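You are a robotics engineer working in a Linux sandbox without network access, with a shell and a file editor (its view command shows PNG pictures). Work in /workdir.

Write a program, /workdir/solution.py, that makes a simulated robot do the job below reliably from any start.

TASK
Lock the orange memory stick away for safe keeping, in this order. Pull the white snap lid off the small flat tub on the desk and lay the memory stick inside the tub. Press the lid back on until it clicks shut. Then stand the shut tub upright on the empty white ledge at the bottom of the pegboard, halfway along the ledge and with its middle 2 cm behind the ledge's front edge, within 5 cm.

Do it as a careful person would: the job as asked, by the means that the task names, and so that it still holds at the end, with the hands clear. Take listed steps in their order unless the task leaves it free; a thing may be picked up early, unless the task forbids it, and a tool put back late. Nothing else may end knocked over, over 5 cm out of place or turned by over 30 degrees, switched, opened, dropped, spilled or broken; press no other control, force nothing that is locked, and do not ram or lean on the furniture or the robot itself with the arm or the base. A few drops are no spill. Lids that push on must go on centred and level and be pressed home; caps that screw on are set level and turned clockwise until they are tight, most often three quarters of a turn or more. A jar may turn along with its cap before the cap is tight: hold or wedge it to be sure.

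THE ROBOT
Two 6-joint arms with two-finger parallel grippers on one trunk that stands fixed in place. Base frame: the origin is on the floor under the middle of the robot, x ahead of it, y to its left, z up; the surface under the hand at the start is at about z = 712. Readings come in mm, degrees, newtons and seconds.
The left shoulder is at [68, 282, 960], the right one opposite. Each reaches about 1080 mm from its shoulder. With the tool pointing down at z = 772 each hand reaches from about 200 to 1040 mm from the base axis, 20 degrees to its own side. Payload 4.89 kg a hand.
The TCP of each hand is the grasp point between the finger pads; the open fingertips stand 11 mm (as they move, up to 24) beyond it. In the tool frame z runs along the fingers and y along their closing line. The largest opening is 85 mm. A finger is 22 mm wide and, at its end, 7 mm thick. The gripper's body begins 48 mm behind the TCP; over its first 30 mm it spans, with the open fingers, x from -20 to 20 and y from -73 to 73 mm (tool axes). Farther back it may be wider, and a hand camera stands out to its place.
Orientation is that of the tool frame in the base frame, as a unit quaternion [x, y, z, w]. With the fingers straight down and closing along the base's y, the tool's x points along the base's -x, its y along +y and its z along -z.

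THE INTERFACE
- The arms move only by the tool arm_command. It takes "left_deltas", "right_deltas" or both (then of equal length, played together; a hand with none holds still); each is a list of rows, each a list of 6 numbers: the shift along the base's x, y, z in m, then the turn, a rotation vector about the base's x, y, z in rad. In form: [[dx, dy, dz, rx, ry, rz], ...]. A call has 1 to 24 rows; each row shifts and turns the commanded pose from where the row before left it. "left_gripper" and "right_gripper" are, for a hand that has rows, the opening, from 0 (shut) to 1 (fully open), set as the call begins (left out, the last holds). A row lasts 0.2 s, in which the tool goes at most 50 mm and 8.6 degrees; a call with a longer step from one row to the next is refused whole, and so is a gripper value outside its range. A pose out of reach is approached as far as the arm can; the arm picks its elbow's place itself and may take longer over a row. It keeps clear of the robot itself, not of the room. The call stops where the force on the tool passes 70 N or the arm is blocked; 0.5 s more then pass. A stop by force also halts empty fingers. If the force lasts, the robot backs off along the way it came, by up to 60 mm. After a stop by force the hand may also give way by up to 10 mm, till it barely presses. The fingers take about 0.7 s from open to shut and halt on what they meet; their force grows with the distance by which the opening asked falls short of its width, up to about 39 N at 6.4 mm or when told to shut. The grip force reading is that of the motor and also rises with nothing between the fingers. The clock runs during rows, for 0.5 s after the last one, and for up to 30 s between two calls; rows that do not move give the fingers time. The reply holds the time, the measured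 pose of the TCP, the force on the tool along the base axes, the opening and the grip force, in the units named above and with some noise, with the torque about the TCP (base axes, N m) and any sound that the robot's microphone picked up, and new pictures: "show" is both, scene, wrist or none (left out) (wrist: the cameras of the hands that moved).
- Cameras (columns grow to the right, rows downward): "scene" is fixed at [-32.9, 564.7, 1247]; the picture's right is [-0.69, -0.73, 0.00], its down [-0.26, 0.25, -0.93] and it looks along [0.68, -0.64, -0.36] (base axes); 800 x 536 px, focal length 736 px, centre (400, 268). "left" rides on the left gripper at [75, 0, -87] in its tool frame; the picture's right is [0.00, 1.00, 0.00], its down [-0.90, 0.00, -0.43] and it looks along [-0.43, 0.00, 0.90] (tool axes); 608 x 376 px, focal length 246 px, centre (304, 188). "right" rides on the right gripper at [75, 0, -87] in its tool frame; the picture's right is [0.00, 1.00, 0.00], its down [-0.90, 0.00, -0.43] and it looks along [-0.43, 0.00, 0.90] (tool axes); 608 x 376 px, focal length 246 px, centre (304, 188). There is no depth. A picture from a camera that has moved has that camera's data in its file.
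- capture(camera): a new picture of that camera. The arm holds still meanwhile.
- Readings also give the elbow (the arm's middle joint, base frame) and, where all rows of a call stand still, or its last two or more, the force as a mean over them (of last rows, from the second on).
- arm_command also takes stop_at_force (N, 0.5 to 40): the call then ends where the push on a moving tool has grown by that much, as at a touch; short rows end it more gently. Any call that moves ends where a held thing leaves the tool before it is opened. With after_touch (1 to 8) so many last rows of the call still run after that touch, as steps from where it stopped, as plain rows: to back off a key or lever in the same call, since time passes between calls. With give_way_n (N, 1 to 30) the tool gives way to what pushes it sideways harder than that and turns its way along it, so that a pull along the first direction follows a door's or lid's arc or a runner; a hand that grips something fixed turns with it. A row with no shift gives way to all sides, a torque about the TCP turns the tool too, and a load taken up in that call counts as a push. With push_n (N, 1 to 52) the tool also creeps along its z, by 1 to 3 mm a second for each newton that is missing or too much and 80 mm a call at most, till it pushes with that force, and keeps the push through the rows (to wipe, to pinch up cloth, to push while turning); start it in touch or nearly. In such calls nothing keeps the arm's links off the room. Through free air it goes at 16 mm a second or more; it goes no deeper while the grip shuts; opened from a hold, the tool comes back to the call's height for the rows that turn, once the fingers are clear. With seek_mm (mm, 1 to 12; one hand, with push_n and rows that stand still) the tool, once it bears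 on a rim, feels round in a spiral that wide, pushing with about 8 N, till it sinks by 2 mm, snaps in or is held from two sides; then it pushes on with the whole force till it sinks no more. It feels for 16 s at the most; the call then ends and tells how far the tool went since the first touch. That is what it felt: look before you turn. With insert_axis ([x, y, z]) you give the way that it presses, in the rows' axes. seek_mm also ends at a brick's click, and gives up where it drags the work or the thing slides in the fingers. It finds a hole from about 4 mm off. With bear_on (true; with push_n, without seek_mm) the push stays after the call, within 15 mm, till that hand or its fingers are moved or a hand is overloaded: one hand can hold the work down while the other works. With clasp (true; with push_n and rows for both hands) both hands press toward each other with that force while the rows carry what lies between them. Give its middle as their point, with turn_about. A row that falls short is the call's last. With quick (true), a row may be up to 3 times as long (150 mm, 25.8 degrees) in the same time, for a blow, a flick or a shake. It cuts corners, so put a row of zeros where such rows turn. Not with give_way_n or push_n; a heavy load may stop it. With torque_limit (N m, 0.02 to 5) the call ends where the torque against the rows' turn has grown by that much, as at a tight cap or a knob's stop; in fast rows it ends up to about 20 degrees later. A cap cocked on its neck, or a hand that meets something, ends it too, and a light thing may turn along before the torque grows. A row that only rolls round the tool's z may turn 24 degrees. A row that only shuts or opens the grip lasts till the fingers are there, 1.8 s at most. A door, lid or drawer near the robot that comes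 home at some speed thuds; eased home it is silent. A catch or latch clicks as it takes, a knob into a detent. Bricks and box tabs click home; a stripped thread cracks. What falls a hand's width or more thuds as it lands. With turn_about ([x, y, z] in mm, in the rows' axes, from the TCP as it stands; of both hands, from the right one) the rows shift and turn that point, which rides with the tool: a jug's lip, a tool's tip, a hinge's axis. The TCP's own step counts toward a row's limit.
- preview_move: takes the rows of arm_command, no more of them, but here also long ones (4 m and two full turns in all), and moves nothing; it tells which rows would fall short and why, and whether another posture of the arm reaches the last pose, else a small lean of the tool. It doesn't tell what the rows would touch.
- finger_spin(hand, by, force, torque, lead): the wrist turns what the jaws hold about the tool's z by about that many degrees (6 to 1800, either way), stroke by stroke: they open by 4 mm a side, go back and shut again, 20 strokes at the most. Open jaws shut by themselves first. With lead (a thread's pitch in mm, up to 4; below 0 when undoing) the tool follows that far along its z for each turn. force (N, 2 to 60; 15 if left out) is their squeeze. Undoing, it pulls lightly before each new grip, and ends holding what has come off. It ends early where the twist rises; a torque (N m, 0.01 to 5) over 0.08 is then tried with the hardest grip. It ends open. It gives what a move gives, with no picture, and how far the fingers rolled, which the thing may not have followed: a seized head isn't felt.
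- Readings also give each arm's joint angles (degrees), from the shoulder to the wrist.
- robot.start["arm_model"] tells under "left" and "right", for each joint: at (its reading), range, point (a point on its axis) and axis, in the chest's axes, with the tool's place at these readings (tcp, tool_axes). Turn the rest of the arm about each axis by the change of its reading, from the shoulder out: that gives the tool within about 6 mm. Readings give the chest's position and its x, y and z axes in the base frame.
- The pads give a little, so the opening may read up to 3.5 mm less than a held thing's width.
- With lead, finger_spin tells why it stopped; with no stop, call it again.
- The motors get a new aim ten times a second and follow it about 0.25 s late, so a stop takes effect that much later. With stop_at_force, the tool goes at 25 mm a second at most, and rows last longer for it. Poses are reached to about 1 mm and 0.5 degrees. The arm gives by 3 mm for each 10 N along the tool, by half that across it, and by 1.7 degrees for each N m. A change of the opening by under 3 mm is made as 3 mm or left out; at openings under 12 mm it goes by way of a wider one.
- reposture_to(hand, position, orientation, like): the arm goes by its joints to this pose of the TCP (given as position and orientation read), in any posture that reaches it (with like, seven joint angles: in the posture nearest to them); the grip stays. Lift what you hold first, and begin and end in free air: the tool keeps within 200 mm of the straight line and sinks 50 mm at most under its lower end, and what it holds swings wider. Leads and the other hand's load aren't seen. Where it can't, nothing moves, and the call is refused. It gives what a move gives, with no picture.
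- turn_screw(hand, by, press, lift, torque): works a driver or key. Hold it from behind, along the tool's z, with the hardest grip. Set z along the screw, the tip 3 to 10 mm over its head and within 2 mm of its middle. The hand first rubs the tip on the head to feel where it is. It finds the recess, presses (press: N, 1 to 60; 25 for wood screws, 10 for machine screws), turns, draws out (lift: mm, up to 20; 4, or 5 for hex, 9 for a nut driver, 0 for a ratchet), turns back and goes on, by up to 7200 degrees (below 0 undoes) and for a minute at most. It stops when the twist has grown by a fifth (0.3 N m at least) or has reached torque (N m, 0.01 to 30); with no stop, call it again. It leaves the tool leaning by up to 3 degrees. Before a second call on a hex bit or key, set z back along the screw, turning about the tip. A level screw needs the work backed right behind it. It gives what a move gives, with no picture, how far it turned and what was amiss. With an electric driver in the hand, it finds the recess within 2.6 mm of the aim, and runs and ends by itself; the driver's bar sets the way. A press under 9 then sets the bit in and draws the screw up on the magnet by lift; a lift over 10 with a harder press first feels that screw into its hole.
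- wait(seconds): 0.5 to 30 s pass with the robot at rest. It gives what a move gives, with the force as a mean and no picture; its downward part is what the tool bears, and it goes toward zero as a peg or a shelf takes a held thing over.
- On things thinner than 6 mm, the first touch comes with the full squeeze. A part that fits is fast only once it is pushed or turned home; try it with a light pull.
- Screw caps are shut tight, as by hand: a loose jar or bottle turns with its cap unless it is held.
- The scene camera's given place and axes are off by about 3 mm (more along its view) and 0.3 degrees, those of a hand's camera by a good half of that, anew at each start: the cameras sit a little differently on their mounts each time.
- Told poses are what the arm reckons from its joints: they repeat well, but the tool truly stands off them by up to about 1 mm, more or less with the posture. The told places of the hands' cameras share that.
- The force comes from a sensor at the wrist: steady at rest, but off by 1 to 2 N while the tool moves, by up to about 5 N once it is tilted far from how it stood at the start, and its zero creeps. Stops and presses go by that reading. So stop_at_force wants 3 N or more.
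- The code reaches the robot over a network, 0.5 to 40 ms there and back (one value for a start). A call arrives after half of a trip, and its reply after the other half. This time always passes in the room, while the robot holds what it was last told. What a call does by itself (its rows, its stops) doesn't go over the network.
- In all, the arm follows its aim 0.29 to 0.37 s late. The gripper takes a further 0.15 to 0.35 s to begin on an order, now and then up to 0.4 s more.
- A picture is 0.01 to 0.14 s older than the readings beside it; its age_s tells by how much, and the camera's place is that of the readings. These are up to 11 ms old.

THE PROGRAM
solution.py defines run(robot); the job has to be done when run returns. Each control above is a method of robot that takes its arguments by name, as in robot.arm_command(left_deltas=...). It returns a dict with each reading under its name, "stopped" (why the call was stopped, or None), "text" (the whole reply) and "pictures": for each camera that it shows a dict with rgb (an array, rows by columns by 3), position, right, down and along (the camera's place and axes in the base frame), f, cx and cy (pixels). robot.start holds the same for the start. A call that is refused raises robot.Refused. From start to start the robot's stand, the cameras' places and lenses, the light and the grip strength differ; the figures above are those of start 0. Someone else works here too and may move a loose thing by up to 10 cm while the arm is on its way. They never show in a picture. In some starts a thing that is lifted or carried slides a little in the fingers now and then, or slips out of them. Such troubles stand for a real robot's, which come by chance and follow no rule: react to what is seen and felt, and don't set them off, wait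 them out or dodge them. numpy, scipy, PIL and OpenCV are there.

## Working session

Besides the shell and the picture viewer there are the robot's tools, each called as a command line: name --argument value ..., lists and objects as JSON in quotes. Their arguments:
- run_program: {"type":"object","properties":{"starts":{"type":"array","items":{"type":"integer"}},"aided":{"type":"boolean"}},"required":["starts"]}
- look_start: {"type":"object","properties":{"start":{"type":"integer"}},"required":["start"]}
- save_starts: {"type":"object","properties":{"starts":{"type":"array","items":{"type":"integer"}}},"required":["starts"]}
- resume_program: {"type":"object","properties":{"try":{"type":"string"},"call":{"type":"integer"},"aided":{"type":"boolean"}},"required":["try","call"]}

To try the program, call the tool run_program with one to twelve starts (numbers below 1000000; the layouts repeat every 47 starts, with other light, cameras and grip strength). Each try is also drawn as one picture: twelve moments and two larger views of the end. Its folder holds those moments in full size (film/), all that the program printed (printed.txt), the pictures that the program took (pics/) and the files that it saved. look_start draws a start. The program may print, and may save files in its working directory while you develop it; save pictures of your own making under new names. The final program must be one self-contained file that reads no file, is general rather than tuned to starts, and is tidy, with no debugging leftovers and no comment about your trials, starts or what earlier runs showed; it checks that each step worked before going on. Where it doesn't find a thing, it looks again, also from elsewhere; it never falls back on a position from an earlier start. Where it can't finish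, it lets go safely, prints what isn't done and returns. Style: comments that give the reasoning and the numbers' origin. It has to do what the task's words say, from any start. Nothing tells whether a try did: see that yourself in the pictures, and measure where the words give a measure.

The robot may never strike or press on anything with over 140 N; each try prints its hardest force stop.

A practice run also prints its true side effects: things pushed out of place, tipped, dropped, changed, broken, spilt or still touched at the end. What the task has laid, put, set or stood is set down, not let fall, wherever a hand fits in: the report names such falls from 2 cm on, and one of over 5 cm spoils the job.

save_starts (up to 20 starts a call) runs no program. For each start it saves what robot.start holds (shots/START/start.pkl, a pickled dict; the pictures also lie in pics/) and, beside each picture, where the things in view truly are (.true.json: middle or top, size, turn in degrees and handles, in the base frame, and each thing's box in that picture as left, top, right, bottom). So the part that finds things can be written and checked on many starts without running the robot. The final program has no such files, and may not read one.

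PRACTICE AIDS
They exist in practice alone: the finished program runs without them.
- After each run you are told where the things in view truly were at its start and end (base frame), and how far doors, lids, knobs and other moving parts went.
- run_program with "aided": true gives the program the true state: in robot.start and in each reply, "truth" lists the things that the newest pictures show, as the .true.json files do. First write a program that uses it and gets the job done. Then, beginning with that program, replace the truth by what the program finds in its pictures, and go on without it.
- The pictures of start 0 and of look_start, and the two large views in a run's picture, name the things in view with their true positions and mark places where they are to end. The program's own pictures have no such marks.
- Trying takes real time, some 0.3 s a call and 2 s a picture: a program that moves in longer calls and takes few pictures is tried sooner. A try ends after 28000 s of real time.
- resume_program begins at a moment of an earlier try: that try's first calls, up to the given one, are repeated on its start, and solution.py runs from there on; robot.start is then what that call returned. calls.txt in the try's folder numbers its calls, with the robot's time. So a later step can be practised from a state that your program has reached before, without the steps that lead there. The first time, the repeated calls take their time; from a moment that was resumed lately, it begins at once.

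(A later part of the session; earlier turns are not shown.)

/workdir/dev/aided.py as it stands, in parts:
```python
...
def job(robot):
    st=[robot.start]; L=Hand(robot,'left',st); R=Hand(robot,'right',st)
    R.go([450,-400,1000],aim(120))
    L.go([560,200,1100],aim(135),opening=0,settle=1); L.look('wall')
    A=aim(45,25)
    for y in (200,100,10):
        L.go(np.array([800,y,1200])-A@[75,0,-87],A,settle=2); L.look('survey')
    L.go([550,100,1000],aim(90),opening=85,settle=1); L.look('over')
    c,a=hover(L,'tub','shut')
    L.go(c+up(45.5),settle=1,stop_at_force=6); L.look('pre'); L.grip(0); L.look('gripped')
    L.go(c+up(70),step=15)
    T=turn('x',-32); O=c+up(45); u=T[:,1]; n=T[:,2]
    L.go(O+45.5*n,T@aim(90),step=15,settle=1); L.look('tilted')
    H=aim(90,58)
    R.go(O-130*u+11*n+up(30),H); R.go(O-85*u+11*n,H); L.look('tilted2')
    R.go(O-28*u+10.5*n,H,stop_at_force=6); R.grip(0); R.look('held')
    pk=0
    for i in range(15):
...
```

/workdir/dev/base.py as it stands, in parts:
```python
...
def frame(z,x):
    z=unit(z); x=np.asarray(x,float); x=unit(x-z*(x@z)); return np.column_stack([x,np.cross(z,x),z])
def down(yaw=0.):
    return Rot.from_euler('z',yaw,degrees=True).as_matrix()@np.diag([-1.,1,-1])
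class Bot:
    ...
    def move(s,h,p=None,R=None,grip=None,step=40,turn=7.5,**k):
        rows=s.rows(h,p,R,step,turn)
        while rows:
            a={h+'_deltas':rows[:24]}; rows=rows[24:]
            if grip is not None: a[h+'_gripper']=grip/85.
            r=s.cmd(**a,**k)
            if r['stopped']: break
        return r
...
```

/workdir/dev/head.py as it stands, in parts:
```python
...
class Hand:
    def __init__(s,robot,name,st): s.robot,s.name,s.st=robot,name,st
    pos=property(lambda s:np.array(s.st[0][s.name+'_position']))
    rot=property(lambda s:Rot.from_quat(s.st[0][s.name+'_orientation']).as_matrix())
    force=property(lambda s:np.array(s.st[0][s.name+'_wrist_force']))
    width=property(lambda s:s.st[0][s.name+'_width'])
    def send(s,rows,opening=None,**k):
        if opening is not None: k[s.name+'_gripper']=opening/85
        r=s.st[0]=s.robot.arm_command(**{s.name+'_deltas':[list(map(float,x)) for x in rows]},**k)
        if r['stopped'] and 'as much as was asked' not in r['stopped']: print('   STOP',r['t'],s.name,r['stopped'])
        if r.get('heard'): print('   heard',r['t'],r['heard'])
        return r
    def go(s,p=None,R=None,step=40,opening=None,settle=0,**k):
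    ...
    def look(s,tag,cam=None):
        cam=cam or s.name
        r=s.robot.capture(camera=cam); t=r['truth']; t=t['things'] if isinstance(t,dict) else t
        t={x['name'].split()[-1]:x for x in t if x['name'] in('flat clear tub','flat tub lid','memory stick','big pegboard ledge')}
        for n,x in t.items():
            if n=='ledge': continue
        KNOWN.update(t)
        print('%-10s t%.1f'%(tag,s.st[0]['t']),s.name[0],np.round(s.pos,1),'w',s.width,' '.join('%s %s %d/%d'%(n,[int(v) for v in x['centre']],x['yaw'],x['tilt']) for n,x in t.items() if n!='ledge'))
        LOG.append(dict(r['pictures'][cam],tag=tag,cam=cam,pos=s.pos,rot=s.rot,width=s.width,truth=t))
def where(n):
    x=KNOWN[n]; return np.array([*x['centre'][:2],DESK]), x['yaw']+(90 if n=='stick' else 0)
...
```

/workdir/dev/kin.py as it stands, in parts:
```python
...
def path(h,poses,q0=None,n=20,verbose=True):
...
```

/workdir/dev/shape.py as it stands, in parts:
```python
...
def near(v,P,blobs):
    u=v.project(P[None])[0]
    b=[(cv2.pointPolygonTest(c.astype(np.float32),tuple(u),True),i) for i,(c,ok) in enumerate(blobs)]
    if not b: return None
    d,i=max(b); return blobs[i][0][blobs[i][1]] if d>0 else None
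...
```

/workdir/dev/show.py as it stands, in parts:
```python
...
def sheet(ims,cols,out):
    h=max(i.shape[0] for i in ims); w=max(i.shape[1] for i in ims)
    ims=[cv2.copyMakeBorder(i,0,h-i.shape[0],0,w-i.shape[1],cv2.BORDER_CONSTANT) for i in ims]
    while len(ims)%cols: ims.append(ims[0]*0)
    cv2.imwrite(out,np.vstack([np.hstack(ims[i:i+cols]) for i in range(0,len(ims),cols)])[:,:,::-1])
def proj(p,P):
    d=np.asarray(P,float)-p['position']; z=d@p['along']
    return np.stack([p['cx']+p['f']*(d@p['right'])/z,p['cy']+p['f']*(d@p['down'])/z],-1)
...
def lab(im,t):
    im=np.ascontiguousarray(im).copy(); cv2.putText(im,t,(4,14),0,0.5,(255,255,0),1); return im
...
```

```bash
cd /workdir; grep -h "STOP" runs/012_*/printed.txt | cut -c1-220 | sort | uniq | head; cat > dev/main.py <<'E'
"""Shut the orange memory stick in the snap-lid tub and stand the tub on the pegboard's ledge.

The left hand does the work and, with its camera, all the looking.  The right hand only holds
the tub while the lid is pulled off.  Between the steps everything lies on the desk, so the
remedy for a thing that has slipped or was moved is always the same: put down what is held,
look again and repeat the step.

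Lengths are in mm, angles in degrees, forces in N and places in the base frame.
"""
import math
from collections import namedtuple

import cv2
import numpy as np
from scipy.optimize import least_squares
from scipy.spatial.transform import Rotation

# The robot's figures, from its description.
DESK_ABOUT = 712.0                      # height of the desk until it has been touched
FULL_OPENING = 85.0
CAMERA = np.array([75.0, 0.0, -87.0])   # the hand camera's place in the tool frame
CAMERA_LEAN = 25.0                      # a tool tilted this far has its camera looking down
STILL = [0.0] * 6

# The things' sizes (length, width, height), as measured in pictures and between the jaws.
LID_SIZE = (111.0, 62.0, 13.0)
TUB_SIZE = (107.5, 60.0, 24.0)
SHUT_HEIGHT = 38.0                      # the tub with its lid home
LID_ON_DESK = LID_SIZE[2] / 2           # height of the lid's middle when it lies by itself
LID_ON_TUB = SHUT_HEIGHT - LID_SIZE[2] / 2
TUB_FLOOR = 4.0
STICK_THICKNESS = 9.0

HOVER = 95.0    # TCP height for close looks: 0.7 mm a pixel, and a tub fills a third of the view
SETBACKS = 14   # so many steps may go wrong in all before the job is given up


class Trouble(Exception):
    """A step did not go as planned."""


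# ---------------------------------------------------------------------------------- geometry

def turn(axis, degrees):
    return Rotation.from_euler(axis, degrees, degrees=True).as_matrix()


def up(height):
    return np.array([0.0, 0.0, height])


def aim(heading, tilt=0.0):
    """Tool pointing down, camera side toward `heading`, fingers swung that way by `tilt`."""
    return turn('z', heading) @ np.diag([1.0, -1.0, -1.0]) @ turn('y', tilt)


def heading_of(rot, lowest=45.0):
    """Direction of a thing's length, as the one of its two headings from `lowest` on.

    The left wrist can roll to headings from about 10 to 300.
    """
    return lowest + (math.degrees(math.atan2(rot[1, 0], rot[0, 0])) - lowest) % 180


def angle_between(rot_a, rot_b):
    return math.degrees(Rotation.from_matrix(rot_a @ rot_b.T).magnitude())


def fingertips(opening):
    """How far the fingertips stand beyond the TCP: they swing forward as they shut."""
    return float(np.interp(opening, [18, 62, 85], [24.5, 18.5, 11.0]))


def ring(length, width, radius, z):
    """Points round a level rectangle with rounded corners."""
    arc = np.radians(np.linspace(0, 90, 6))
    corner = np.c_[length / 2 - radius * (1 - np.cos(arc)),
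                   width / 2 - radius * (1 - np.sin(arc)), np.full(6, z)]
    return np.vstack([corner * [i, j, 1] for i in (1, -1) for j in (1, -1)])


def block(length, width, height, radius):
    """Points on a box with rounded edges."""
    return np.vstack([ring(length - 2 * inset, width - 2 * inset, radius - inset, side * z)
                      for inset, z in ((0, height / 2 - radius), (radius, height / 2),
                                       (0.3 * radius, height / 2 - 0.3 * radius))
                      for side in (1, -1)])


# Each shape is a list of convex parts about its middle; the shut tub's middle is its lid's.
LID = block(*LID_SIZE, 4.0)
TUB = np.vstack([ring(TUB_SIZE[0], 59.5, 18, 12), ring(102, 54, 14, -12)])
SHAPES = {'lid': [LID], 'tub': [TUB], 'shut tub': [LID, TUB + up(12 - LID_ON_TUB)],
          'stick': [block(75, 18, STICK_THICKNESS, 2.0)]}     # its plug may be at either end

# Ways in which a fit may move a thing: 0-2 shift along, 3-5 turn about its own x, y, z.
ON_DESK, LEVEL, IN_JAWS, ANYHOW = [0, 1, 5], [0, 1, 2, 5], [0, 1, 2, 4, 5], [0, 1, 2, 3, 4, 5]


class Thing(namedtuple('Thing', 'kind centre rot cover')):
    """A thing's pose, and the share of its outline that the picture bears out."""

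    def parts(self):
        return [part @ self.rot.T + self.centre for part in SHAPES[self.kind]]

    def moved(self, ways, amounts):
        change = np.zeros(6)
        change[ways] = amounts
        spin = Rotation.from_rotvec(np.radians(change[3:])).as_matrix()
        return self._replace(centre=self.centre + self.rot @ change[:3], rot=self.rot @ spin)


# ------------------------------------------------------------------------------------ seeing

class View:
    """A picture from the hand camera, split by colour into wood, pale and orange."""

    def __init__(self, picture, hand, mount, load=None):
        self.told = (np.array(picture['position'], float),
                     np.array([picture['right'], picture['down'], picture['along']], float))
        self.tool = hand.rot
        self.correct(mount)
        self.focal = picture['f']
        self.middle = np.array([picture['cx'], picture['cy']]) - 0.5

        # The tone, log(blue / red), is taken relative to the wood's, which removes shading and
        # colour cast alike: the lid then has 0.45, the milky tub 0.35, the stick -0.6 or less.
        rgb = cv2.GaussianBlur(np.asarray(picture['rgb'], np.float32), (0, 0), 0.8) + 4
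        light, tone = rgb.mean(axis=2), np.log(rgb[..., 2] / rgb[..., 0])
        lit = light > 0.45 * np.percentile(light, 70)
        wood = lit & (abs(tone - np.percentile(tone[lit], 25)) < 0.08)
        self.tone = tone - np.median(tone[wood])

        # The gripper is black but for its grey pads, whose places are known.
        covered = np.zeros(tone.shape, np.uint8)
        pad = np.array([[x, hand.width / 2 + y, fingertips(hand.width) - z]
                        for x in (-11, 11) for y in (0, 8) for z in (0, 38)])
        pads = [hand.pos + (pad * [1, side, 1]) @ hand.rot.T for side in (1, -1)]
        for part in pads + (load.parts() if load else []):
            cv2.fillConvexPoly(covered, self.hull(part).round().astype(np.int32), 1)
        black = (light < 0.5 * np.median(light[wood])) & (self.tone > 0.12)
        self.hidden = black | (cv2.dilate(covered, np.ones((9, 9), np.uint8)) > 0)

    def correct(self, mount):
        """Apply the camera's offset on its mount: a shift and a turn, in the tool frame."""
        place, axes = self.told
        self.place = place + self.tool @ mount[:3]
        self.axes = axes @ Rotation.from_rotvec(self.tool @ np.radians(mount[3:])).as_matrix().T

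    def project(self, points):
        local = (points - self.place) @ self.axes.T
        return self.middle + self.focal * local[..., :2] / np.maximum(local[..., 2:], 1.0)

    def rays(self, pixels):
        return np.c_[(pixels - self.middle) / self.focal, np.ones(len(pixels))] @ self.axes

    def ground(self, pixels, height):
        """x and y of the points at this height that the pixels show."""
        rays = self.rays(pixels)
        reach = (height - self.place[2]) / np.minimum(rays[:, 2], -0.05)
        return (self.place + rays * reach[:, None])[:, :2].astype(np.float32)

    def hull(self, points):
        pixels = self.project(points)
        return pixels[cv2.convexHull(pixels.astype(np.float32), returnPoints=False)[:, 0]]

    def outside(self, pixels, thing):
        """How many pixels each point lies outside the thing's silhouette (below 0: inside)."""
        distances = []
        for part in thing.parts():
            hull = self.hull(part)
            along = np.roll(hull, -1, axis=0) - hull
            normals = np.c_[along[:, 1], -along[:, 0]] / (np.hypot(*along.T)[:, None] + 1e-9)
            distances.append((pixels @ normals.T - (hull * normals).sum(axis=1)).max(axis=1))
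        return np.min(distances, axis=0)

    def cover(self, pixels, thing):
        """Share of the thing's outline on which these edge pixels lie."""
        hull = self.hull(np.vstack(thing.parts()))
        steps = abs(np.roll(hull, -1, axis=0) - hull).max(axis=1).sum()
        return (abs(self.outside(pixels, thing)) < 1.5).sum() / steps

    def blobs(self, mask):
        """Each patch's outline, and which of its pixels are true edges, not a cut-off."""
        mask = cv2.morphologyEx((mask & ~self.hidden).astype(np.uint8), cv2.MORPH_OPEN,
                                np.ones((3, 3), np.uint8))
        cut = cv2.dilate(self.hidden.astype(np.uint8), np.ones((7, 7), np.uint8))
        cut[:2] = cut[-2:] = cut[:, :2] = cut[:, -2:] = 1
        outlines = cv2.findContours(mask, cv2.RETR_EXTERNAL, cv2.CHAIN_APPROX_NONE)[0]
        return [(line[:, 0].astype(float), cut[line[:, 0, 1], line[:, 0, 0]] == 0)
                for line in outlines if len(line) > 16]

    def pale(self):
        return self.blobs((self.tone > 0.2) & (self.tone < 0.8))    # above that it is blue

    def orange(self):
        return self.blobs(self.tone < -0.35)

    def edges_near(self, thing, reach):
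        """The pale edges within so many pixels of the thing's outline."""
        pixels = np.vstack([line[true] for line, true in self.pale()] + [np.zeros((0, 2))])
        return pixels[abs(self.outside(pixels, thing)) < reach]

    def desk_map(self, xs, ys, desk):
        """Tone of the desk at the grid points [x, y]; NaN where it can't be seen."""
        grid = np.stack(np.meshgrid(xs, ys, [desk], indexing='ij'), axis=-1)[:, :, 0]
        pixels = self.project(grid).astype(np.float32)
        return cv2.remap(np.where(self.hidden, np.float32('nan'), self.tone), pixels, None,
                         cv2.INTER_NEAREST, borderValue=float('nan'))


def fit(thing, ways, sightings):
    """Move the thing until its silhouette lies on the edges of each (view, pixels)."""
    if min(len(pixels) for _, pixels in sightings) < 30:
        return thing._replace(cover=0.0)

    def misses(amounts):
        trial = thing.moved(ways, amounts)
        return np.concatenate([view.outside(pixels[::2], trial) for view, pixels in sightings])

    amounts = np.zeros(len(ways))
    for slack in (5.0, 1.0):    # pixels; first wide to catch the edges, then tight on strays
        amounts = least_squares(misses, amounts, loss='cauchy', f_scale=slack, max_nfev=25,
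                                xtol=1e-4, ftol=1e-4).x
    thing = thing.moved(ways, amounts)
    return thing._replace(cover=min(view.cover(pixels, thing) for view, pixels in sightings))


def rectangle(points):
    """Middle, heading, length and width of the smallest rectangle round level points."""
    middle, (a, b), angle = cv2.minAreaRect(points)
    return np.array(middle), angle + (90 if b > a else 0), max(a, b), min(a, b)


def placings(outline):
    """Where a tub or lid may lie in a patch: in its middle, or along one of its long edges."""
    yield rectangle(outline)[:2]
    corners = cv2.approxPolyDP(outline, 4.0, True)[:, 0].astype(float)
    sides = sorted(zip(corners, np.roll(corners, -1, axis=0)), key=lambda s: -math.dist(*s))
    for a, b in sides[:4]:
        along = (b - a) / math.dist(a, b)
        inward = np.array([-along[1], along[0]]) * np.sign(cv2.contourArea(outline, True))
        heading = math.degrees(math.atan2(along[1], along[0]))
        yield (a + b) / 2 + inward * LID_SIZE[1] / 2, heading
        if math.dist(a, b) < LID_SIZE[1] + 8:
            yield (a + b) / 2 + inward * LID_SIZE[0] / 2, heading + 90


def explain(view, pixels, outline, desk):
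    """The lid or open tub that best accounts for these edges.

    The two are nearly of a size, but the tub's corners are round.  The lid's height is left
    free, as it tells whether the lid lies on the desk or on the tub.
    """
    best = Thing(None, None, None, 0.0)
    for middle, heading in placings(outline):
        for kind, height, ways in (('tub', 12, ON_DESK), ('lid', 20, LEVEL)):
            guess = Thing(kind, np.r_[middle, desk + height], turn('z', heading), 0.0)
            thing = fit(guess, ways, [(view, pixels)])
            if thing.cover > best.cover and -10 < thing.centre[2] - desk < 50:
                best = thing
        if best.cover > 0.85:
            break
    return best


def things_in(view, desk):
    """Every stick, lid and open tub on the desk that the view shows."""
    things = []
    for line, _ in view.orange():
        middle, heading, length, width = rectangle(view.ground(line, desk + 6))
        if 30 < length < 60 and 6 < width < 30:     # the orange body is 41 x 18 x 9
            things.append(Thing('stick', np.r_[middle, desk + STICK_THICKNESS / 2],
                                turn('z', heading), 1.0))
    for line, true in view.pale():
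        outline, pixels = view.ground(line, desk + 20), line[true]
        if not 3000 < cv2.contourArea(outline) < 22000:     # from half a tub to tub and lid
            continue
        for _ in range(2):      # tub and lid make one patch where they touch
            thing = explain(view, pixels, outline, desk)
            if thing.cover < 0.45:
                break
            things.append(thing)
            pixels = pixels[view.outside(pixels, thing) > 3]
    return things


def lies_in(stick, tub):
    """Whether both ends of the stick's body are within the tub's rim."""
    ends = stick.centre + np.outer([20, -20], stick.rot[:, 0])
    return bool((abs((ends - tub.centre) @ tub.rot)[:, :2] < np.array(TUB_SIZE[:2]) / 2).all())


def ledge_corners(view):
    """Pixels of the ledge's right and left front corners, seen from above against the desk.

    The wall and all on it make one pale patch, from which the ledge stands out as a step: an
    edge that runs toward the robot, a right angle, and a longer edge along the wall.
    """
    line, true = max(view.pale(), key=lambda blob: len(blob[0]), default=(None, None))
    if line is None:
        return None
    plan = view.ground(line, view.place[2] - view.focal)    # a unit of it is about a pixel
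    bends = [int(np.argmin(np.hypot(*(plan - point).T)))
             for point in cv2.approxPolyDP(plan, 3.0, True)[:, 0]]

    def edge(start, end):
        """The straight line through a stretch of the outline, without its blurred ends."""
        run = np.arange(start + 3, end - 2 + (len(line) if end < start else 0)) % len(line)
        run = run[true[run]]
        if len(run) < 7:
            return None
        dx, dy, x, y = cv2.fitLine(line[run].astype(np.float32), cv2.DIST_HUBER, 0, .01, .01)[:, 0]
        return np.cross([x, y, 1.0], [x + dx, y + dy, 1.0])

    found = {1: [], -1: []}
    for before, at, after in zip(np.roll(bends, 1), bends, np.roll(bends, -1)):
        side, front = sorted((plan[before] - plan[at], plan[after] - plan[at]),
                             key=lambda leg: abs(leg[1]))
        if side[0] > max(12, 3 * abs(side[1])) and abs(front[1]) > max(35, 5 * abs(front[0])):
            edges = edge(before, at), edge(at, after)
            if edges[0] is not None and edges[1] is not None:
                meet = np.cross(*edges)
                found[int(np.sign(front[1]))].append((plan[at], meet[:2] / meet[2]))
    pairs = [(right, left) for a, right in found[1] for b, left in found[-1]
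             if b[1] - a[1] > max(80, 8 * abs(b[0] - a[0]))]
    return np.array(pairs[0]) if len(pairs) == 1 else None


def triangulate(views, pixels):
    """The point nearest to the pixels' rays, and how far it is from them."""
    rays = [view.rays(pixel[None])[0] for view, pixel in zip(views, pixels)]
    across = [np.eye(3) - np.outer(ray, ray) / (ray @ ray) for ray in rays]
    point = np.linalg.solve(sum(across), sum(a @ v.place for a, v in zip(across, views)))
    return point, max(np.linalg.norm(a @ (point - v.place)) for a, v in zip(across, views))


# ------------------------------------------------------------------------------------ moving

class Link:
    """The robot's latest readings, and the state of the lid as told by its clicks."""

    def __init__(self, robot):
        self.robot, self.readings, self.lid_on = robot, robot.start, True

    def command(self, **arguments):
        try:
            self.readings = self.robot.arm_command(**arguments)
        except self.robot.Refused as refusal:
            raise Trouble(f'a move was refused ({refusal})') from refusal
        self.listen(self.readings)
        return self.readings['stopped']

    def picture(self, camera):
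        reply = self.robot.capture(camera=camera)
        self.listen(reply)
        return reply['pictures'][camera]

    def listen(self, reply):
        heard = str(reply.get('heard') or '')
        if 'snap' in heard or 'pop' in heard:
            self.lid_on = heard.rfind('snap') > heard.rfind('pop')


class Hand:
    def __init__(self, link, name):
        self.link, self.name, self.squeezing = link, name, False

    def reading(self, what):
        return np.array(self.link.readings[f'{self.name}_{what}'], float)

    @property
    def pos(self):
        return self.reading('position')

    @property
    def rot(self):
        return Rotation.from_quat(self.reading('orientation')).as_matrix()

    @property
    def force(self):
        return self.reading('wrist_force')

    @property
    def width(self):
        return float(self.reading('width'))

    @property
    def holding(self):
        return self.squeezing and self.width > 4

    def send(self, rows, opening=None, touch=None):
        """Play the rows; true if they ended early at a push of `touch` newtons."""
        arguments = {} if touch is None else {'stop_at_force': touch}
        if opening is not None:
            arguments[f'{self.name}_gripper'] = opening / FULL_OPENING
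            self.squeezing = opening == 0
        for first in range(0, len(rows), 24):
            arguments[f'{self.name}_deltas'] = [list(map(float, row))
                                                for row in rows[first:first + 24]]
            stopped = self.link.command(**arguments)
            if stopped and touch and 'as much as was asked' in stopped:
                return True
            if stopped:
                raise Trouble(f'the {self.name} hand stopped ({stopped})')
        return False

    def go(self, pos=None, rot=None, step=40.0, opening=None, touch=None):
        """Move in a straight line, `step` mm a row; true if a touch ended the move."""
        start = self.rot
        pos = self.pos if pos is None else np.asarray(pos, float)
        rot = start if rot is None else rot
        # The heading changes without passing 0, where the wrist's roll has its ends.
        headings = [math.degrees(math.atan2(r[0, 1], -r[1, 1])) % 360 for r in (start, rot)]
        roll = headings[1] - headings[0]
        rest = Rotation.from_matrix(turn('z', -roll) @ rot @ start.T).as_rotvec()
        count = math.ceil(max(1, np.linalg.norm(pos - self.pos) / step,
                              (abs(roll) + math.degrees(np.linalg.norm(rest))) / 8.0))
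        share = np.linspace(0, 1, count + 1)[:, None]
        turned = Rotation.from_euler('z', share * roll, True) * Rotation.from_rotvec(share * rest)
        rows = [np.r_[(pos - self.pos) / 1000 / count, spin]
                for spin in (turned[1:] * turned[:-1].inv()).as_rotvec()]
        # A last still row lets the arm, which lags by a third of a second, come to rest.
        return self.send(rows + [STILL], opening, touch)

    def nudge(self, shift):
        self.send([np.r_[np.asarray(shift) / 1000, 0, 0, 0], STILL])

    def grip(self, opening):
        self.send([STILL], opening)


# ----------------------------------------------------------------------------------- the job

class Job:
    # The tub is opened in the air, its far end down by this angle.  The holding hand then
    # takes its near end lengthwise, 32 degrees above the level, where its body clears the desk.
    SLOPE = turn('x', -32)
    HOLD = aim(90, 58)
    HOLD_AT = np.array([0.0, -28.0, 10.5])  # from the tub's underside; pads 3.5 mm under the lid
    LID_SPOT = np.array([115.0, 40.0, 0.0])  # from the tub: room for open fingers between them
    PARK = np.array([400.0, -480.0, 1000.0])  # the right hand, out of the left one's way

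    def __init__(self, robot):
        self.link = Link(robot)
        self.hand, self.holder = Hand(self.link, 'left'), Hand(self.link, 'right')
        self.desk = DESK_ABOUT
        self.mount = np.zeros(6)
        self.wall = self.ledge = None
        self.seen = {}          # each kind of thing as it was last seen
        self.load = None        # the left hand's load, in the tool frame
        self.rest = None        # the TCP pose at which that load stands on the desk
        self.calibrated = self.filled = self.shelved = self.lid_aside = False

    def run(self):
        setbacks = 0
        while not self.shelved and setbacks < SETBACKS:
            try:
                self.clear_hands()
                self.next_step()()
            except Trouble as trouble:
                print(f'Setback: {trouble}.')
                setbacks += 1
                self.lid_aside = False
        for _ in range(3):
            try:
                self.clear_hands()
                break
            except Trouble as trouble:
                print(f'While letting go: {trouble}.')
        print(self.report())

    def next_step(self):
        if not self.calibrated:
            return self.calibrate
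        if self.ledge is None:
            return self.find_ledge
        if self.link.lid_on:
            return self.shelve if self.filled else self.open_tub
        if not self.lid_aside:
            return self.lay_lid_aside
        return self.close_tub if self.filled else self.put_stick_in

    def report(self):
        if self.shelved:
            return 'Done: the stick is in the shut tub, and the tub stands on the ledge.'
        left = ['pulling the lid off', 'laying the stick in the tub', 'pressing the lid on',
                'standing the tub on the ledge']
        done = 2 + self.link.lid_on if self.filled else 1 - self.link.lid_on
        return 'Not done: ' + ', '.join(left[done:]) + '.'

    # ---- looking

    def on_desk(self, point, height=0.0):
        return np.array([point[0], point[1], self.desk + height])

    def carried(self):
        """Where the left hand's load is now."""
        return self.load._replace(centre=self.hand.pos + self.hand.rot @ self.load.centre,
                                  rot=self.hand.rot @ self.load.rot)

    def view(self, mask_load=True):
        load = self.carried() if mask_load and self.hand.holding else None
        return View(self.link.picture('left'), self.hand, self.mount, load)

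    def spot(self, kind, near):
        """The thing of this kind that is nearest to a place in a new picture, or None."""
        things = things_in(self.view(), self.desk)
        self.in_sight = things
        return min((thing for thing in things if thing.kind == kind), default=None,
                   key=lambda thing: np.linalg.norm(thing.centre[:2] - near[:2]))

    def overview(self, x, y, height=390.0):
        """From 390 mm the camera sees the desk from 17 cm behind the TCP to the wall."""
        self.hand.go(self.on_desk((x, y), height), aim(180), opening=FULL_OPENING)
        return self.view()

    def leads(self, kind):
        """Places worth a close look: where it was last seen, then what overviews turn up."""
        if kind in self.seen:
            yield self.seen[kind]
        if self.hand.holding:
            return
        for x, y, height in ((480, 50, 390), (480, -130, 300), (480, 250, 300), (650, 50, 280),
                             (380, 50, 280), (650, -150, 250), (650, 300, 280)):
            things = [thing for thing in things_in(self.overview(x, y, height), self.desk)
                      if (thing.kind == 'stick') == (kind == 'stick')
                      and 300 < thing.centre[0] < self.wall - 130 and abs(thing.centre[1]) < 450]
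            # From afar a tub may pass for a lid, so the other kind is tried as well.
            yield from sorted(things, key=lambda thing: (thing.kind != kind, -thing.cover))[:2]

    def find(self, kind, behind=0.0):
        """Measure a thing from close above it, or from `behind` mm short of that."""
        for thing in self.leads(kind):
            for _ in range(4):
                aimed_at, rot = thing, aim(heading_of(thing.rot))
                self.hand.go(self.on_desk(thing.centre, HOVER) - behind * rot[:, 0], rot,
                             step=25 if self.hand.holding else 40,
                             opening=None if self.hand.holding else FULL_OPENING)
                thing = self.spot(kind, aimed_at.centre)
                if thing is None:
                    break
                if (np.linalg.norm(thing.centre[:2] - aimed_at.centre[:2]) < 12
                        and abs(thing.rot[:, 0] @ aimed_at.rot[:, 1]) < 0.2):
                    self.seen[kind] = thing
                    return thing
        raise Trouble(f'the {kind} was not found')

    def check_load(self):
        """Measure the lid between the fingers anew; gives how far it has slid and pitched."""
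        if not self.hand.holding:
            raise Trouble(f'the {self.load.kind} slipped out of the fingers')
        view, expected = self.view(mask_load=False), self.carried()
        load = fit(expected, IN_JAWS, [(view, view.edges_near(expected, 25))])
        if load.cover < 0.4:
            raise Trouble(f'the {load.kind} has shifted in the fingers')
        self.load = load._replace(centre=(load.centre - self.hand.pos) @ self.hand.rot,
                                  rot=self.hand.rot.T @ load.rot)
        slid = np.linalg.norm(self.load.centre - self.gripped.centre)
        pitched = angle_between(self.load.rot, self.gripped.rot)
        if slid > 8 or pitched > 6:
            raise Trouble(f'the {load.kind} slid {slid:.0f} mm and turned {pitched:.0f} degrees')

    def free_place(self, near, x_span, y_span, ignoring=None):
        """The place nearest to `near` with bare desk over these spans about it."""
        view = self.overview(near[0] - 60, near[1], 330)
        xs, ys = np.arange(300, self.wall, 5.0), np.arange(-400, 500, 5.0)
        tone = view.desk_map(xs, ys, self.desk)
        cost = np.where(np.isnan(tone), 0.1, abs(tone) > 0.25)    # unseen desk is second best
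        grid = np.stack(np.meshgrid(xs, ys, [self.desk], indexing='ij'), axis=-1).reshape(-1, 3)
        if ignoring:
            cost[(view.outside(view.project(grid), ignoring) < 6).reshape(cost.shape)] = 0

        def price(place):
            x, y = xs - place[0], ys - place[1]
            taken = cost[(x > x_span[0]) & (x < x_span[1])][:, (y > y_span[0]) & (y < y_span[1])]
            return 10 * taken.sum() + math.dist(place, near[:2])

        # Both hands work at ease from 45 to 70 cm ahead, a little left of the middle.
        return self.on_desk(min(((x, y) for x in range(450, 701, 10)
                                 for y in range(-50, 201, 10)), key=price))

    def feel(self, place, rot, lowest):
        """Lower the shut fingertips from a place; gives the height they touch at, or None."""
        tips = fingertips(0) * rot[:, 2]
        self.hand.go(place - tips, rot, opening=0)
        touched = self.hand.go(np.r_[place[:2], lowest] - tips, touch=3)
        height = (self.hand.pos + tips)[2]
        self.hand.go(place - tips)
        return height if touched else None

    # ---- getting one's bearings

    def calibrate(self):
        """Find the wall, the desk's height and how the camera sits on its mount.

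        The camera may be 4 mm from its told place, while the lid must go on within 2 mm.  Seen
        with several wrist rolls and from several distances, the shut tub shows that offset.
        """
        xs = np.arange(700, 1200, 5.0)
        tone = self.overview(480, 50).desk_map(xs, np.arange(-150, 250, 5.0), self.desk)
        white = (tone > 0.25).sum(axis=1) > 2 * (tone < 0.25).sum(axis=1)
        if not white.any():
            raise Trouble('the wall was not found')
        self.wall = xs[np.argmax(white)]

        lid = self.find('lid')
        bare = self.free_place(lid.centre + self.LID_SPOT, (-30, 30), (-30, 30))
        self.hand.go(bare + up(HOVER), aim(135), opening=0)
        height = self.feel(bare + up(20), aim(135), self.desk - 20)
        if height is None:
            raise Trouble('the desk was not felt')
        self.desk = height
        self.hand.go(bare + up(HOVER))

        lid = self.find('lid')
        tub = Thing('shut tub', self.on_desk(lid.centre, LID_ON_TUB), lid.rot, 0.0)
        heading = heading_of(lid.rot)
        across = heading + (90 if heading < 150 else -90)
        sightings = []
        for direction, behind, height in ((heading, 0, HOVER), (across, 50, HOVER),
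                                          (across, -20, 230), (heading, 45, 120)):
            rot = aim(direction)
            self.hand.go(self.on_desk(tub.centre, height) - behind * rot[:, 0], rot)
            view = self.view()
            sightings.append((view, view.edges_near(tub, 20)))
        if min(len(pixels) for _, pixels in sightings) < 100:
            raise Trouble('the tub was moved while it was measured')

        def misses(unknowns):
            """Unknowns: the mount (6), the tub's pose (3) and how far blur widens it (1)."""
            trial = tub.moved(ON_DESK, unknowns[6:9])
            for view, _ in sightings:
                view.correct(unknowns[:6])
            # The mount's turn is known to be small (0.2 degrees) and is held near that.
            return np.concatenate([view.outside(pixels[::2], trial) - unknowns[9]
                                   for view, pixels in sightings] + [*[unknowns[3:6] / 0.3] * 4])

        solution = np.zeros(10)
        for slack in (5.0, 1.0):
            solution = least_squares(misses, solution, loss='cauchy', f_scale=slack).x
        misses(solution)
        tub = tub.moved(ON_DESK, solution[6:9])
        if (min(view.cover(pixels, tub) for view, pixels in sightings) < 0.7
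                or np.linalg.norm(solution[:3]) > 12):
            raise Trouble('the views of the tub do not agree')
        self.mount, self.calibrated = solution[:6], True

    def find_ledge(self):
        """Look down along the wall until two views give the ledge's front corners."""
        rot = aim(45, CAMERA_LEAN)
        sightings = []
        # The hand stays 12 cm off the wall, clear of what hangs on the board.
        for y in (220, 120, 20, 170, 70, 320, 420):
            self.hand.go(np.array([self.wall - 170, y, self.desk + 480]) - rot @ CAMERA, rot,
                         opening=0)
            view = self.view()
            corners = ledge_corners(view)
            if corners is not None:
                sightings.append((view, corners))
            if len(sightings) < 2 or corners is None:
                continue
            views = [view for view, _ in sightings]
            (right, miss_a), (left, miss_b) = (
                triangulate(views, [pair[i] for _, pair in sightings]) for i in (0, 1))
            if (max(miss_a, miss_b) < 3 and abs(left[2] - right[2]) < 10
                    and left[1] - right[1] > LID_SIZE[0] and left[2] > self.desk + 60):
                self.ledge = (left + right) / 2
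                return
            sightings.pop(0)
        raise Trouble('the ledge was not found')

    # ---- picking up and putting down

    def pick(self, thing, rot, above, opening, widths):
        """Grip a thing with the TCP `above` its middle, and lift it a little."""
        hand, target = self.hand, thing.centre + up(above)
        hand.go(target - 30 * rot[:, 2], rot, opening=opening)
        if hand.go(target, touch=6):
            raise Trouble(f'the fingers met something beside the {thing.kind}')
        again = self.spot(thing.kind, thing.centre)
        if again is None or np.linalg.norm(again.centre[:2] - thing.centre[:2]) > 5:
            raise Trouble(f'the {thing.kind} is no longer between the fingers')
        # The jaws will centre it and square it up.
        centre = (np.r_[again.centre[:2], thing.centre[2]] - hand.pos) @ hand.rot * [1, 0, 1]
        level = turn('z', math.degrees(math.atan2(hand.rot[0, 1], -hand.rot[1, 1])))
        self.load = self.gripped = Thing(thing.kind, centre, hand.rot.T @ level, 1.0)
        self.rest = hand.pos, hand.rot
        hand.grip(0)
        if not widths[0] < hand.width < widths[1]:
            raise Trouble(f'the jaws shut to {hand.width:.0f} mm on the {thing.kind}')

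    def pick_lid(self, lid, rot, above):
        self.pick(lid, rot, above, FULL_OPENING, (LID_SIZE[1] - 4, LID_SIZE[1] + 3))

    def lid_at(self, height):
        """Find the lid, which is expected to lie with its middle at this height."""
        lid = self.find('lid')
        if abs(lid.centre[2] - self.desk - height) > 7:
            if lid.centre[2] - self.desk < LID_ON_DESK + 7:
                self.link.lid_on = False
            raise Trouble(f'the lid lies {lid.centre[2] - self.desk:.0f} mm above the desk')
        return lid._replace(centre=self.on_desk(lid.centre, height))

    def put_down(self):
        """Set the left hand's load down at its resting place, by feel."""
        hand, (pos, rot) = self.hand, self.rest
        if np.linalg.norm(hand.pos[:2] - pos[:2]) > 5:
            height = max(hand.pos[2], pos[2] + 70)
            hand.go(np.r_[hand.pos[:2], height], step=20)
            hand.go(np.r_[pos[:2], height], rot, step=25)
        if hand.pos[2] > pos[2] + 55:
            hand.go(pos + up(55), rot, step=25)
        hand.go(pos - up(1), rot, touch=3)
        if hand.pos[2] > pos[2] + 8:    # it hangs askew: ease it flat rather than let it fall
            hand.go(pos, touch=15)
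        hand.grip(min(hand.width + 14, FULL_OPENING))
        hand.go(hand.pos + up(HOVER / 2))

    def set_tub_down(self):
        """The right hand stands the tub on its far edge and lowers the near end about that."""
        holder = self.holder
        reach = np.array([0, TUB_SIZE[0] / 2, 0]) - self.HOLD_AT
        edge = self.on_desk(holder.pos + self.SLOPE @ reach)
        holder.go(edge - self.SLOPE @ reach, touch=4)
        # The tub turns between the pads at 10 to 15 N.  At 7 degrees the fingers are about to
        # reach the desk, and the near end has 1 cm left to sink.
        for slope in (20, 10, 7):
            if holder.go(edge - turn('x', -slope) @ reach, self.HOLD, touch=25):
                break
        self.seen['tub'] = Thing('tub', edge + [0, -TUB_SIZE[0] / 2, 12], turn('z', 90), 0.0)

    def clear_hands(self):
        """Put down whatever is held, and bring both hands into free air."""
        hand, holder = self.hand, self.holder
        if self.ledge is not None and hand.pos[0] > self.wall - 200 and hand.pos[2] > self.desk + 150:
            hand.go(hand.pos + up(10), touch=8)
            hand.go([self.wall - 230, *hand.pos[1:]], step=25)
        if holder.holding and not (hand.holding and self.link.lid_on):
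            if not hand.holding:
                hand.go(opening=FULL_OPENING)
            if hand.pos[1] < holder.pos[1] + 110:
                hand.go(hand.pos + 25 * self.SLOPE[:, 2], step=10)
                hand.go(self.on_desk(holder.pos + [0, 125, 0], 100), aim(90), step=20)
            self.set_tub_down()
        if np.linalg.norm(holder.pos - self.PARK) > 10:
            if holder.pos[2] < self.desk + 200:
                holder.grip(76)
                holder.go(holder.pos - 60 * holder.rot[:, 2] + up(10), step=20)
                holder.go(holder.pos + [0, -60, 100])
            holder.go(self.PARK, aim(120), opening=FULL_OPENING)
        if hand.holding:
            self.put_down()
        if hand.pos[2] < self.desk + HOVER - 5:
            hand.go(self.on_desk(hand.pos, HOVER))

    # ---- the steps

    def open_tub(self):
        """Lift the tub by its lid, hand its body to the right hand, and pull the lid off."""
        hand, holder, slope = self.hand, self.holder, self.SLOPE
        along, normal = slope[:, 1], slope[:, 2]
        lid = self.lid_at(LID_ON_TUB)
        bench = self.free_place(lid.centre, (-50, 170), (-120, 115), lid._replace(kind='shut tub'))
        lid = self.lid_at(LID_ON_TUB)
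        # The fingertips end 2 mm above the lid's lower edge, leaving the tub's walls free.
        above = fingertips(LID_SIZE[1]) - LID_SIZE[2] / 2 + 2
        self.pick_lid(lid, aim(heading_of(lid.rot)), above)
        hand.go(hand.pos + up(25), step=15)
        hand.go(bench + up(LID_ON_TUB + above + 30), aim(90), step=20)
        self.check_load()
        # 45 mm up, the tub's low end stays 17 mm above the desk.
        hand.go(bench + up(45) + (LID_ON_TUB + above) * normal, slope @ aim(90), step=15)
        hold = self.carried().centre - LID_ON_TUB * normal + slope @ self.HOLD_AT
        holder.go(hold - 100 * along + up(30), self.HOLD)
        holder.go(hold - 57 * along)
        if holder.go(hold, touch=6):
            raise Trouble('the right hand met something on its way to the tub')
        holder.grip(0)
        if not TUB_SIZE[1] - 4 < holder.width < TUB_SIZE[1] + 1:   # the lid is 2 mm wider
            raise Trouble(f'the right hand shut to {holder.width:.0f} mm, not on the tub')

        resting = hand.force
        for _ in range(20):     # the two arms give 1 mm for about 1.5 N
            hand.nudge(2 * normal)
            if not self.link.lid_on or (resting - hand.force) @ normal > 45:
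                break
        if self.link.lid_on:
            hand.go(hand.pos - ((resting - hand.force) @ normal / 1.5) * normal)
            raise Trouble('the lid did not come off')
        spot = bench + self.LID_SPOT
        self.rest = spot + up(LID_ON_DESK + above), aim(90)
        self.seen['lid'] = Thing('lid', spot, turn('z', 90), 0.0)
        self.clear_hands()

    def lay_lid_aside(self):
        """Make sure that the loose lid lies on the desk, not on the tub."""
        lid = self.find('lid')
        if lid.centre[2] - self.desk > LID_ON_DESK + 7:
            spot = self.free_place(lid.centre + self.LID_SPOT, (-55, 55), (-70, 70))
            lid = self.find('lid')
            self.pick_lid(lid, aim(heading_of(lid.rot)), 14)
            self.rest = spot + up(LID_ON_DESK + 14), aim(90)
            self.seen['lid'] = Thing('lid', spot, turn('z', 90), 0.0)
            self.put_down()
            raise Trouble('the lid had to be lifted off the tub')
        self.lid_aside = True

    def stick_is_in(self):
        tub = self.find('tub')
        return any(thing.kind == 'stick' and lies_in(thing, tub) for thing in self.in_sight)

    def put_stick_in(self):
        hand = self.hand
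        self.filled = self.stick_is_in()
        if self.filled:
            return
        stick = self.find('stick')
        # The fingertips end 2 mm above the desk.
        above = fingertips(18) + 2 - STICK_THICKNESS / 2
        self.pick(stick, aim(heading_of(stick.rot)), above, 45, (6, 21))
        hand.go(self.on_desk(hand.pos, HOVER), step=20)
        tub = self.find('tub', behind=45)
        if not hand.holding:
            raise Trouble('the stick slipped out of the fingers')
        rot = aim(heading_of(tub.rot))
        floor = self.on_desk(tub.centre, TUB_FLOOR + STICK_THICKNESS / 2 + above)
        hand.go(floor + up(35), rot, step=20)
        if not hand.go(floor - up(3), touch=3) or hand.pos[2] > floor[2] + 9:
            raise Trouble("the stick did not come to rest on the tub's floor")
        # Opened by 9 mm the backs of the fingers would jam between the tub's walls.
        hand.grip(hand.width + 4)
        hand.go(floor + up(40), step=10)
        self.filled = self.stick_is_in()
        if not self.filled:
            raise Trouble('the stick is not in the tub')

    def close_tub(self):
        hand = self.hand
        self.filled = self.stick_is_in()
        if not self.filled:
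            raise Trouble('the stick is not in the tub')
        lid = self.lid_at(LID_ON_DESK)
        self.pick_lid(lid, aim(heading_of(lid.rot)), 14)
        hand.go(self.on_desk(hand.pos, 85), step=20)
        tub = self.seen['tub']
        # The lid takes within about 2 mm of the middle; later tries feel round that.
        for offset in ((0, 0), (1.5, 0), (-1.5, 0), (0, 1.5), (0, -1.5)):
            # The held lid hides part of the tub, so each end is seen from a place of its own.
            rot = aim(heading_of(tub.rot))
            sightings = []
            for behind in (120, 40):
                hand.go(self.on_desk(tub.centre, 85) - behind * rot[:, 0], rot, step=25)
                if not sightings:
                    self.check_load()
                view = self.view()
                sightings.append((view, view.edges_near(tub, 20)))
            tub = fit(tub, ON_DESK, sightings)
            if tub.cover < 0.3:
                raise Trouble('the tub is no longer where it was seen')
            rot = aim(heading_of(tub.rot, heading_of(rot) - 90))
            home = self.on_desk(tub.centre, LID_ON_TUB) + rot @ ([*offset, 0] - self.load.centre)
            if self.press(home, rot):
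                hand.grip(76)
                self.seen['lid'] = tub._replace(kind='lid')
                return
            hand.go(home + up(40), step=15)
        raise Trouble('the lid did not click shut')

    def press(self, home, rot):
        """Press the held lid down to where it is home; true once it has clicked."""
        hand = self.hand
        hand.go(home + up(20), rot, step=20)
        hand.go(home + up(9))
        resting = hand.force
        # The arm bends sideways under load, so each step of 2 mm also steers it back.
        for _ in range(22):
            push = hand.force - resting
            if self.link.lid_on or push[2] > 45 or hand.pos[2] < home[2] - 9:
                break
            hand.nudge(np.r_[(0.8 * (home - hand.pos) + 0.1 * push)[:2], -2.0])
        hand.nudge(up((hand.force - resting)[2] / 2 + 0.5))     # 2 N a mm: the load is off
        return self.link.lid_on

    def shelve(self):
        """Set the shut tub on the ledge's front, slide it back until it is flat, and check."""
        hand, ledge = self.hand, self.ledge
        lid = self.lid_at(LID_ON_TUB)
        # A grip from aslant keeps the wrist from under the things that hang above the ledge.
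        # The pads' lowest corners end 3 mm above the tub's underside.
        self.pick_lid(lid, aim(heading_of(lid.rot, 115), CAMERA_LEAN), -7)
        hand.go(hand.pos + up(45), step=15)
        self.check_load()

        # The open hand reaches 66 mm to either side and the ledge is only 75 deep, so the tub
        # can go in no farther than 10 mm, with the wrist leaning away from the board.
        lean = turn('y', -7)
        rot = lean @ aim(270, CAMERA_LEAN)
        hand.go(self.on_desk(ledge - [150, 0, 0], 85), rot, step=25)
        hand.go(ledge + [-150, 0, 65], step=25)
        self.check_load()
        goal = ledge + [10, 0, 0] + lean @ up(LID_ON_TUB) - rot @ self.load.centre
        hand.go(goal + [-85, 0, 38], step=20)
        if hand.go(goal + up(38), touch=5):
            raise Trouble('the tub met something on its way over the ledge')
        # It lands on the lip at the ledge's front, 7 mm high, with its near side 4 mm down.
        touched = hand.go(goal - up(6), touch=3)
        if not touched or hand.pos[2] > goal[2] + 20:
            hand.go(hand.pos + up(15))
            raise Trouble('the tub did not meet the ledge where it should')
        hand.grip(70)
        hand.go(hand.pos - 50 * rot[:, 2], touch=6)

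        # Shut fingers, 7 mm thick each, push the tub until its near side is behind the lip.
        rot = turn('y', -20) @ aim(270)
        tips = fingertips(0) * rot[:, 2]
        hand.go(ledge + [-50, 0, 75] - tips, rot, opening=0)
        hand.go(ledge + [-50, 0, 19] - tips)
        hand.go(ledge + [-9, 0, 19] - tips, touch=5)
        hand.go(ledge + [-30, 0, 19] - tips)
        hand.go(ledge + [-30, 0, 60] - tips)
        tops = [self.feel(ledge + [x, 0, 60], rot, ledge[2] + 25) for x in (12, 32)]
        if None in tops or abs(tops[0] - tops[1]) > 3:
            raise Trouble('the tub does not stand flat on the ledge')
        self.shelved = True


def run(robot):
    Job(robot).run()
E
cat > dev/hook.py <<'E'


# ======== development hook (not part of the final program) ========
import pickle as _pk, time as _time, traceback as _tb
np.set_printoptions(suppress=True, precision=1, linewidth=160)
_LOG=[]; _TXT=[]; _TRUTH={}
_print=print
def note(*a): _TXT.append('%6.1f '%_J[0].link.readings['t']+' '.join(str(x) for x in a))
def print(*a): note(*a); _print('%.0f'%_J[0].link.readings['t'],*[str(x)[:110] for x in a])
_J=[None]
_N={'flat clear tub':'tub','flat tub lid':'lid','memory stick':'stick'}
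def _picture(self,camera):
    reply=self.robot.capture(camera=camera); self.listen(reply)
    t=reply.get('truth') or []; t=t['things'] if isinstance(t,dict) else t
    t={_N[x['name']]:x for x in t if x['name'] in _N}; _TRUTH.update(t)
    h=_J[0].hand; import sys
    names=[]; f=sys._getframe(2)
    while f and len(names)<3 and f.f_code.co_name!='run':
        if not f.f_code.co_name.startswith('_'): names.append(f.f_code.co_name)
        f=f.f_back
    p=dict(reply['pictures'][camera]); 
    _LOG.append(dict(p,tag='<'.join(names),pos=h.pos,rot=h.rot,width=h.width,truth=t,mount=_J[0].mount,desk=_J[0].desk,t=self.readings['t'],load=tuple(_J[0].carried()) if h.holding and _J[0].load else None))
    note('pic',len(_LOG)-1,_LOG[-1]['tag'],h.pos,h.width,' '.join('%s %s %d/%d'%(n,[int(v) for v in x['centre']],x['yaw'],x['tilt']) for n,x in t.items()))
    return p
Link.picture=_picture
_cmd=Link.command
def _command(self,**k):
    s=_cmd(self,**k); n='left' if 'left_deltas' in k else 'right'; r=self.readings
    note('   ',n[0],np.array(r[n+'_position']),'F',np.array(r[n+'_wrist_force']),'w',r[n+'_width'],k.get('stop_at_force',''),(s or '')[:40],r.get('heard') or '')
    return s
Link.command=_command
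def _wrap(name,show):
    f=getattr(Job,name)
    def _g(self,*a,**k):
        r=f(self,*a,**k); note('>>',name,show(self,r)); return r
    setattr(Job,name,_g)
def _th(t): return None if t is None else '%s %s h%.1f c%.2f'%(t.kind,t.centre,heading_of(t.rot),t.cover)
_wrap('spot',lambda s,r:_th(r)); _wrap('calibrate',lambda s,r:(s.wall,round(s.desk,1),np.round(s.mount,2).tolist()))
_wrap('find_ledge',lambda s,r:s.ledge); _wrap('free_place',lambda s,r:r); _wrap('feel',lambda s,r:r); _wrap('press',lambda s,r:r)
_wrap('check_load',lambda s,r:'%s pitch %.1f c%.2f'%(s.load.centre,angle_between(s.load.rot,s.gripped.rot),s.load.cover))
def run(robot):
    _J[0]=Job(robot); t0=_time.process_time()
    try: _J[0].run()
    except Exception: _TXT.append(_tb.format_exc()); raise
    finally:
        _TXT.append('cpu %.1f'%(_time.process_time()-t0))
        open('trace.txt','w').write('\n'.join(_TXT)+'\n')
        for e in _LOG: e['rgb']=cv2.imencode('.png',np.asarray(e['rgb']))[1].tobytes()
        _pk.dump(_LOG,open('log.pkl','wb'))
E
cat > dev/data.py <<'E'
import sys,pickle,glob,cv2; sys.path.insert(0,'/workdir/dev')
import numpy as np; np.set_printoptions(suppress=True,precision=2,linewidth=200)
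from show import sheet,lab
RUNS=['010_start1']+['012_start%d'%s for s in (2,3,4,8,16,17,19,22,28,41)]
def LG(r):
    L=pickle.load(open('/workdir/runs/%s/log.pkl'%r,'rb'))
    for e in L:
        if isinstance(e['rgb'],bytes): e['rgb']=cv2.imdecode(np.frombuffer(e['rgb'],np.uint8),1)
    return L
class H:
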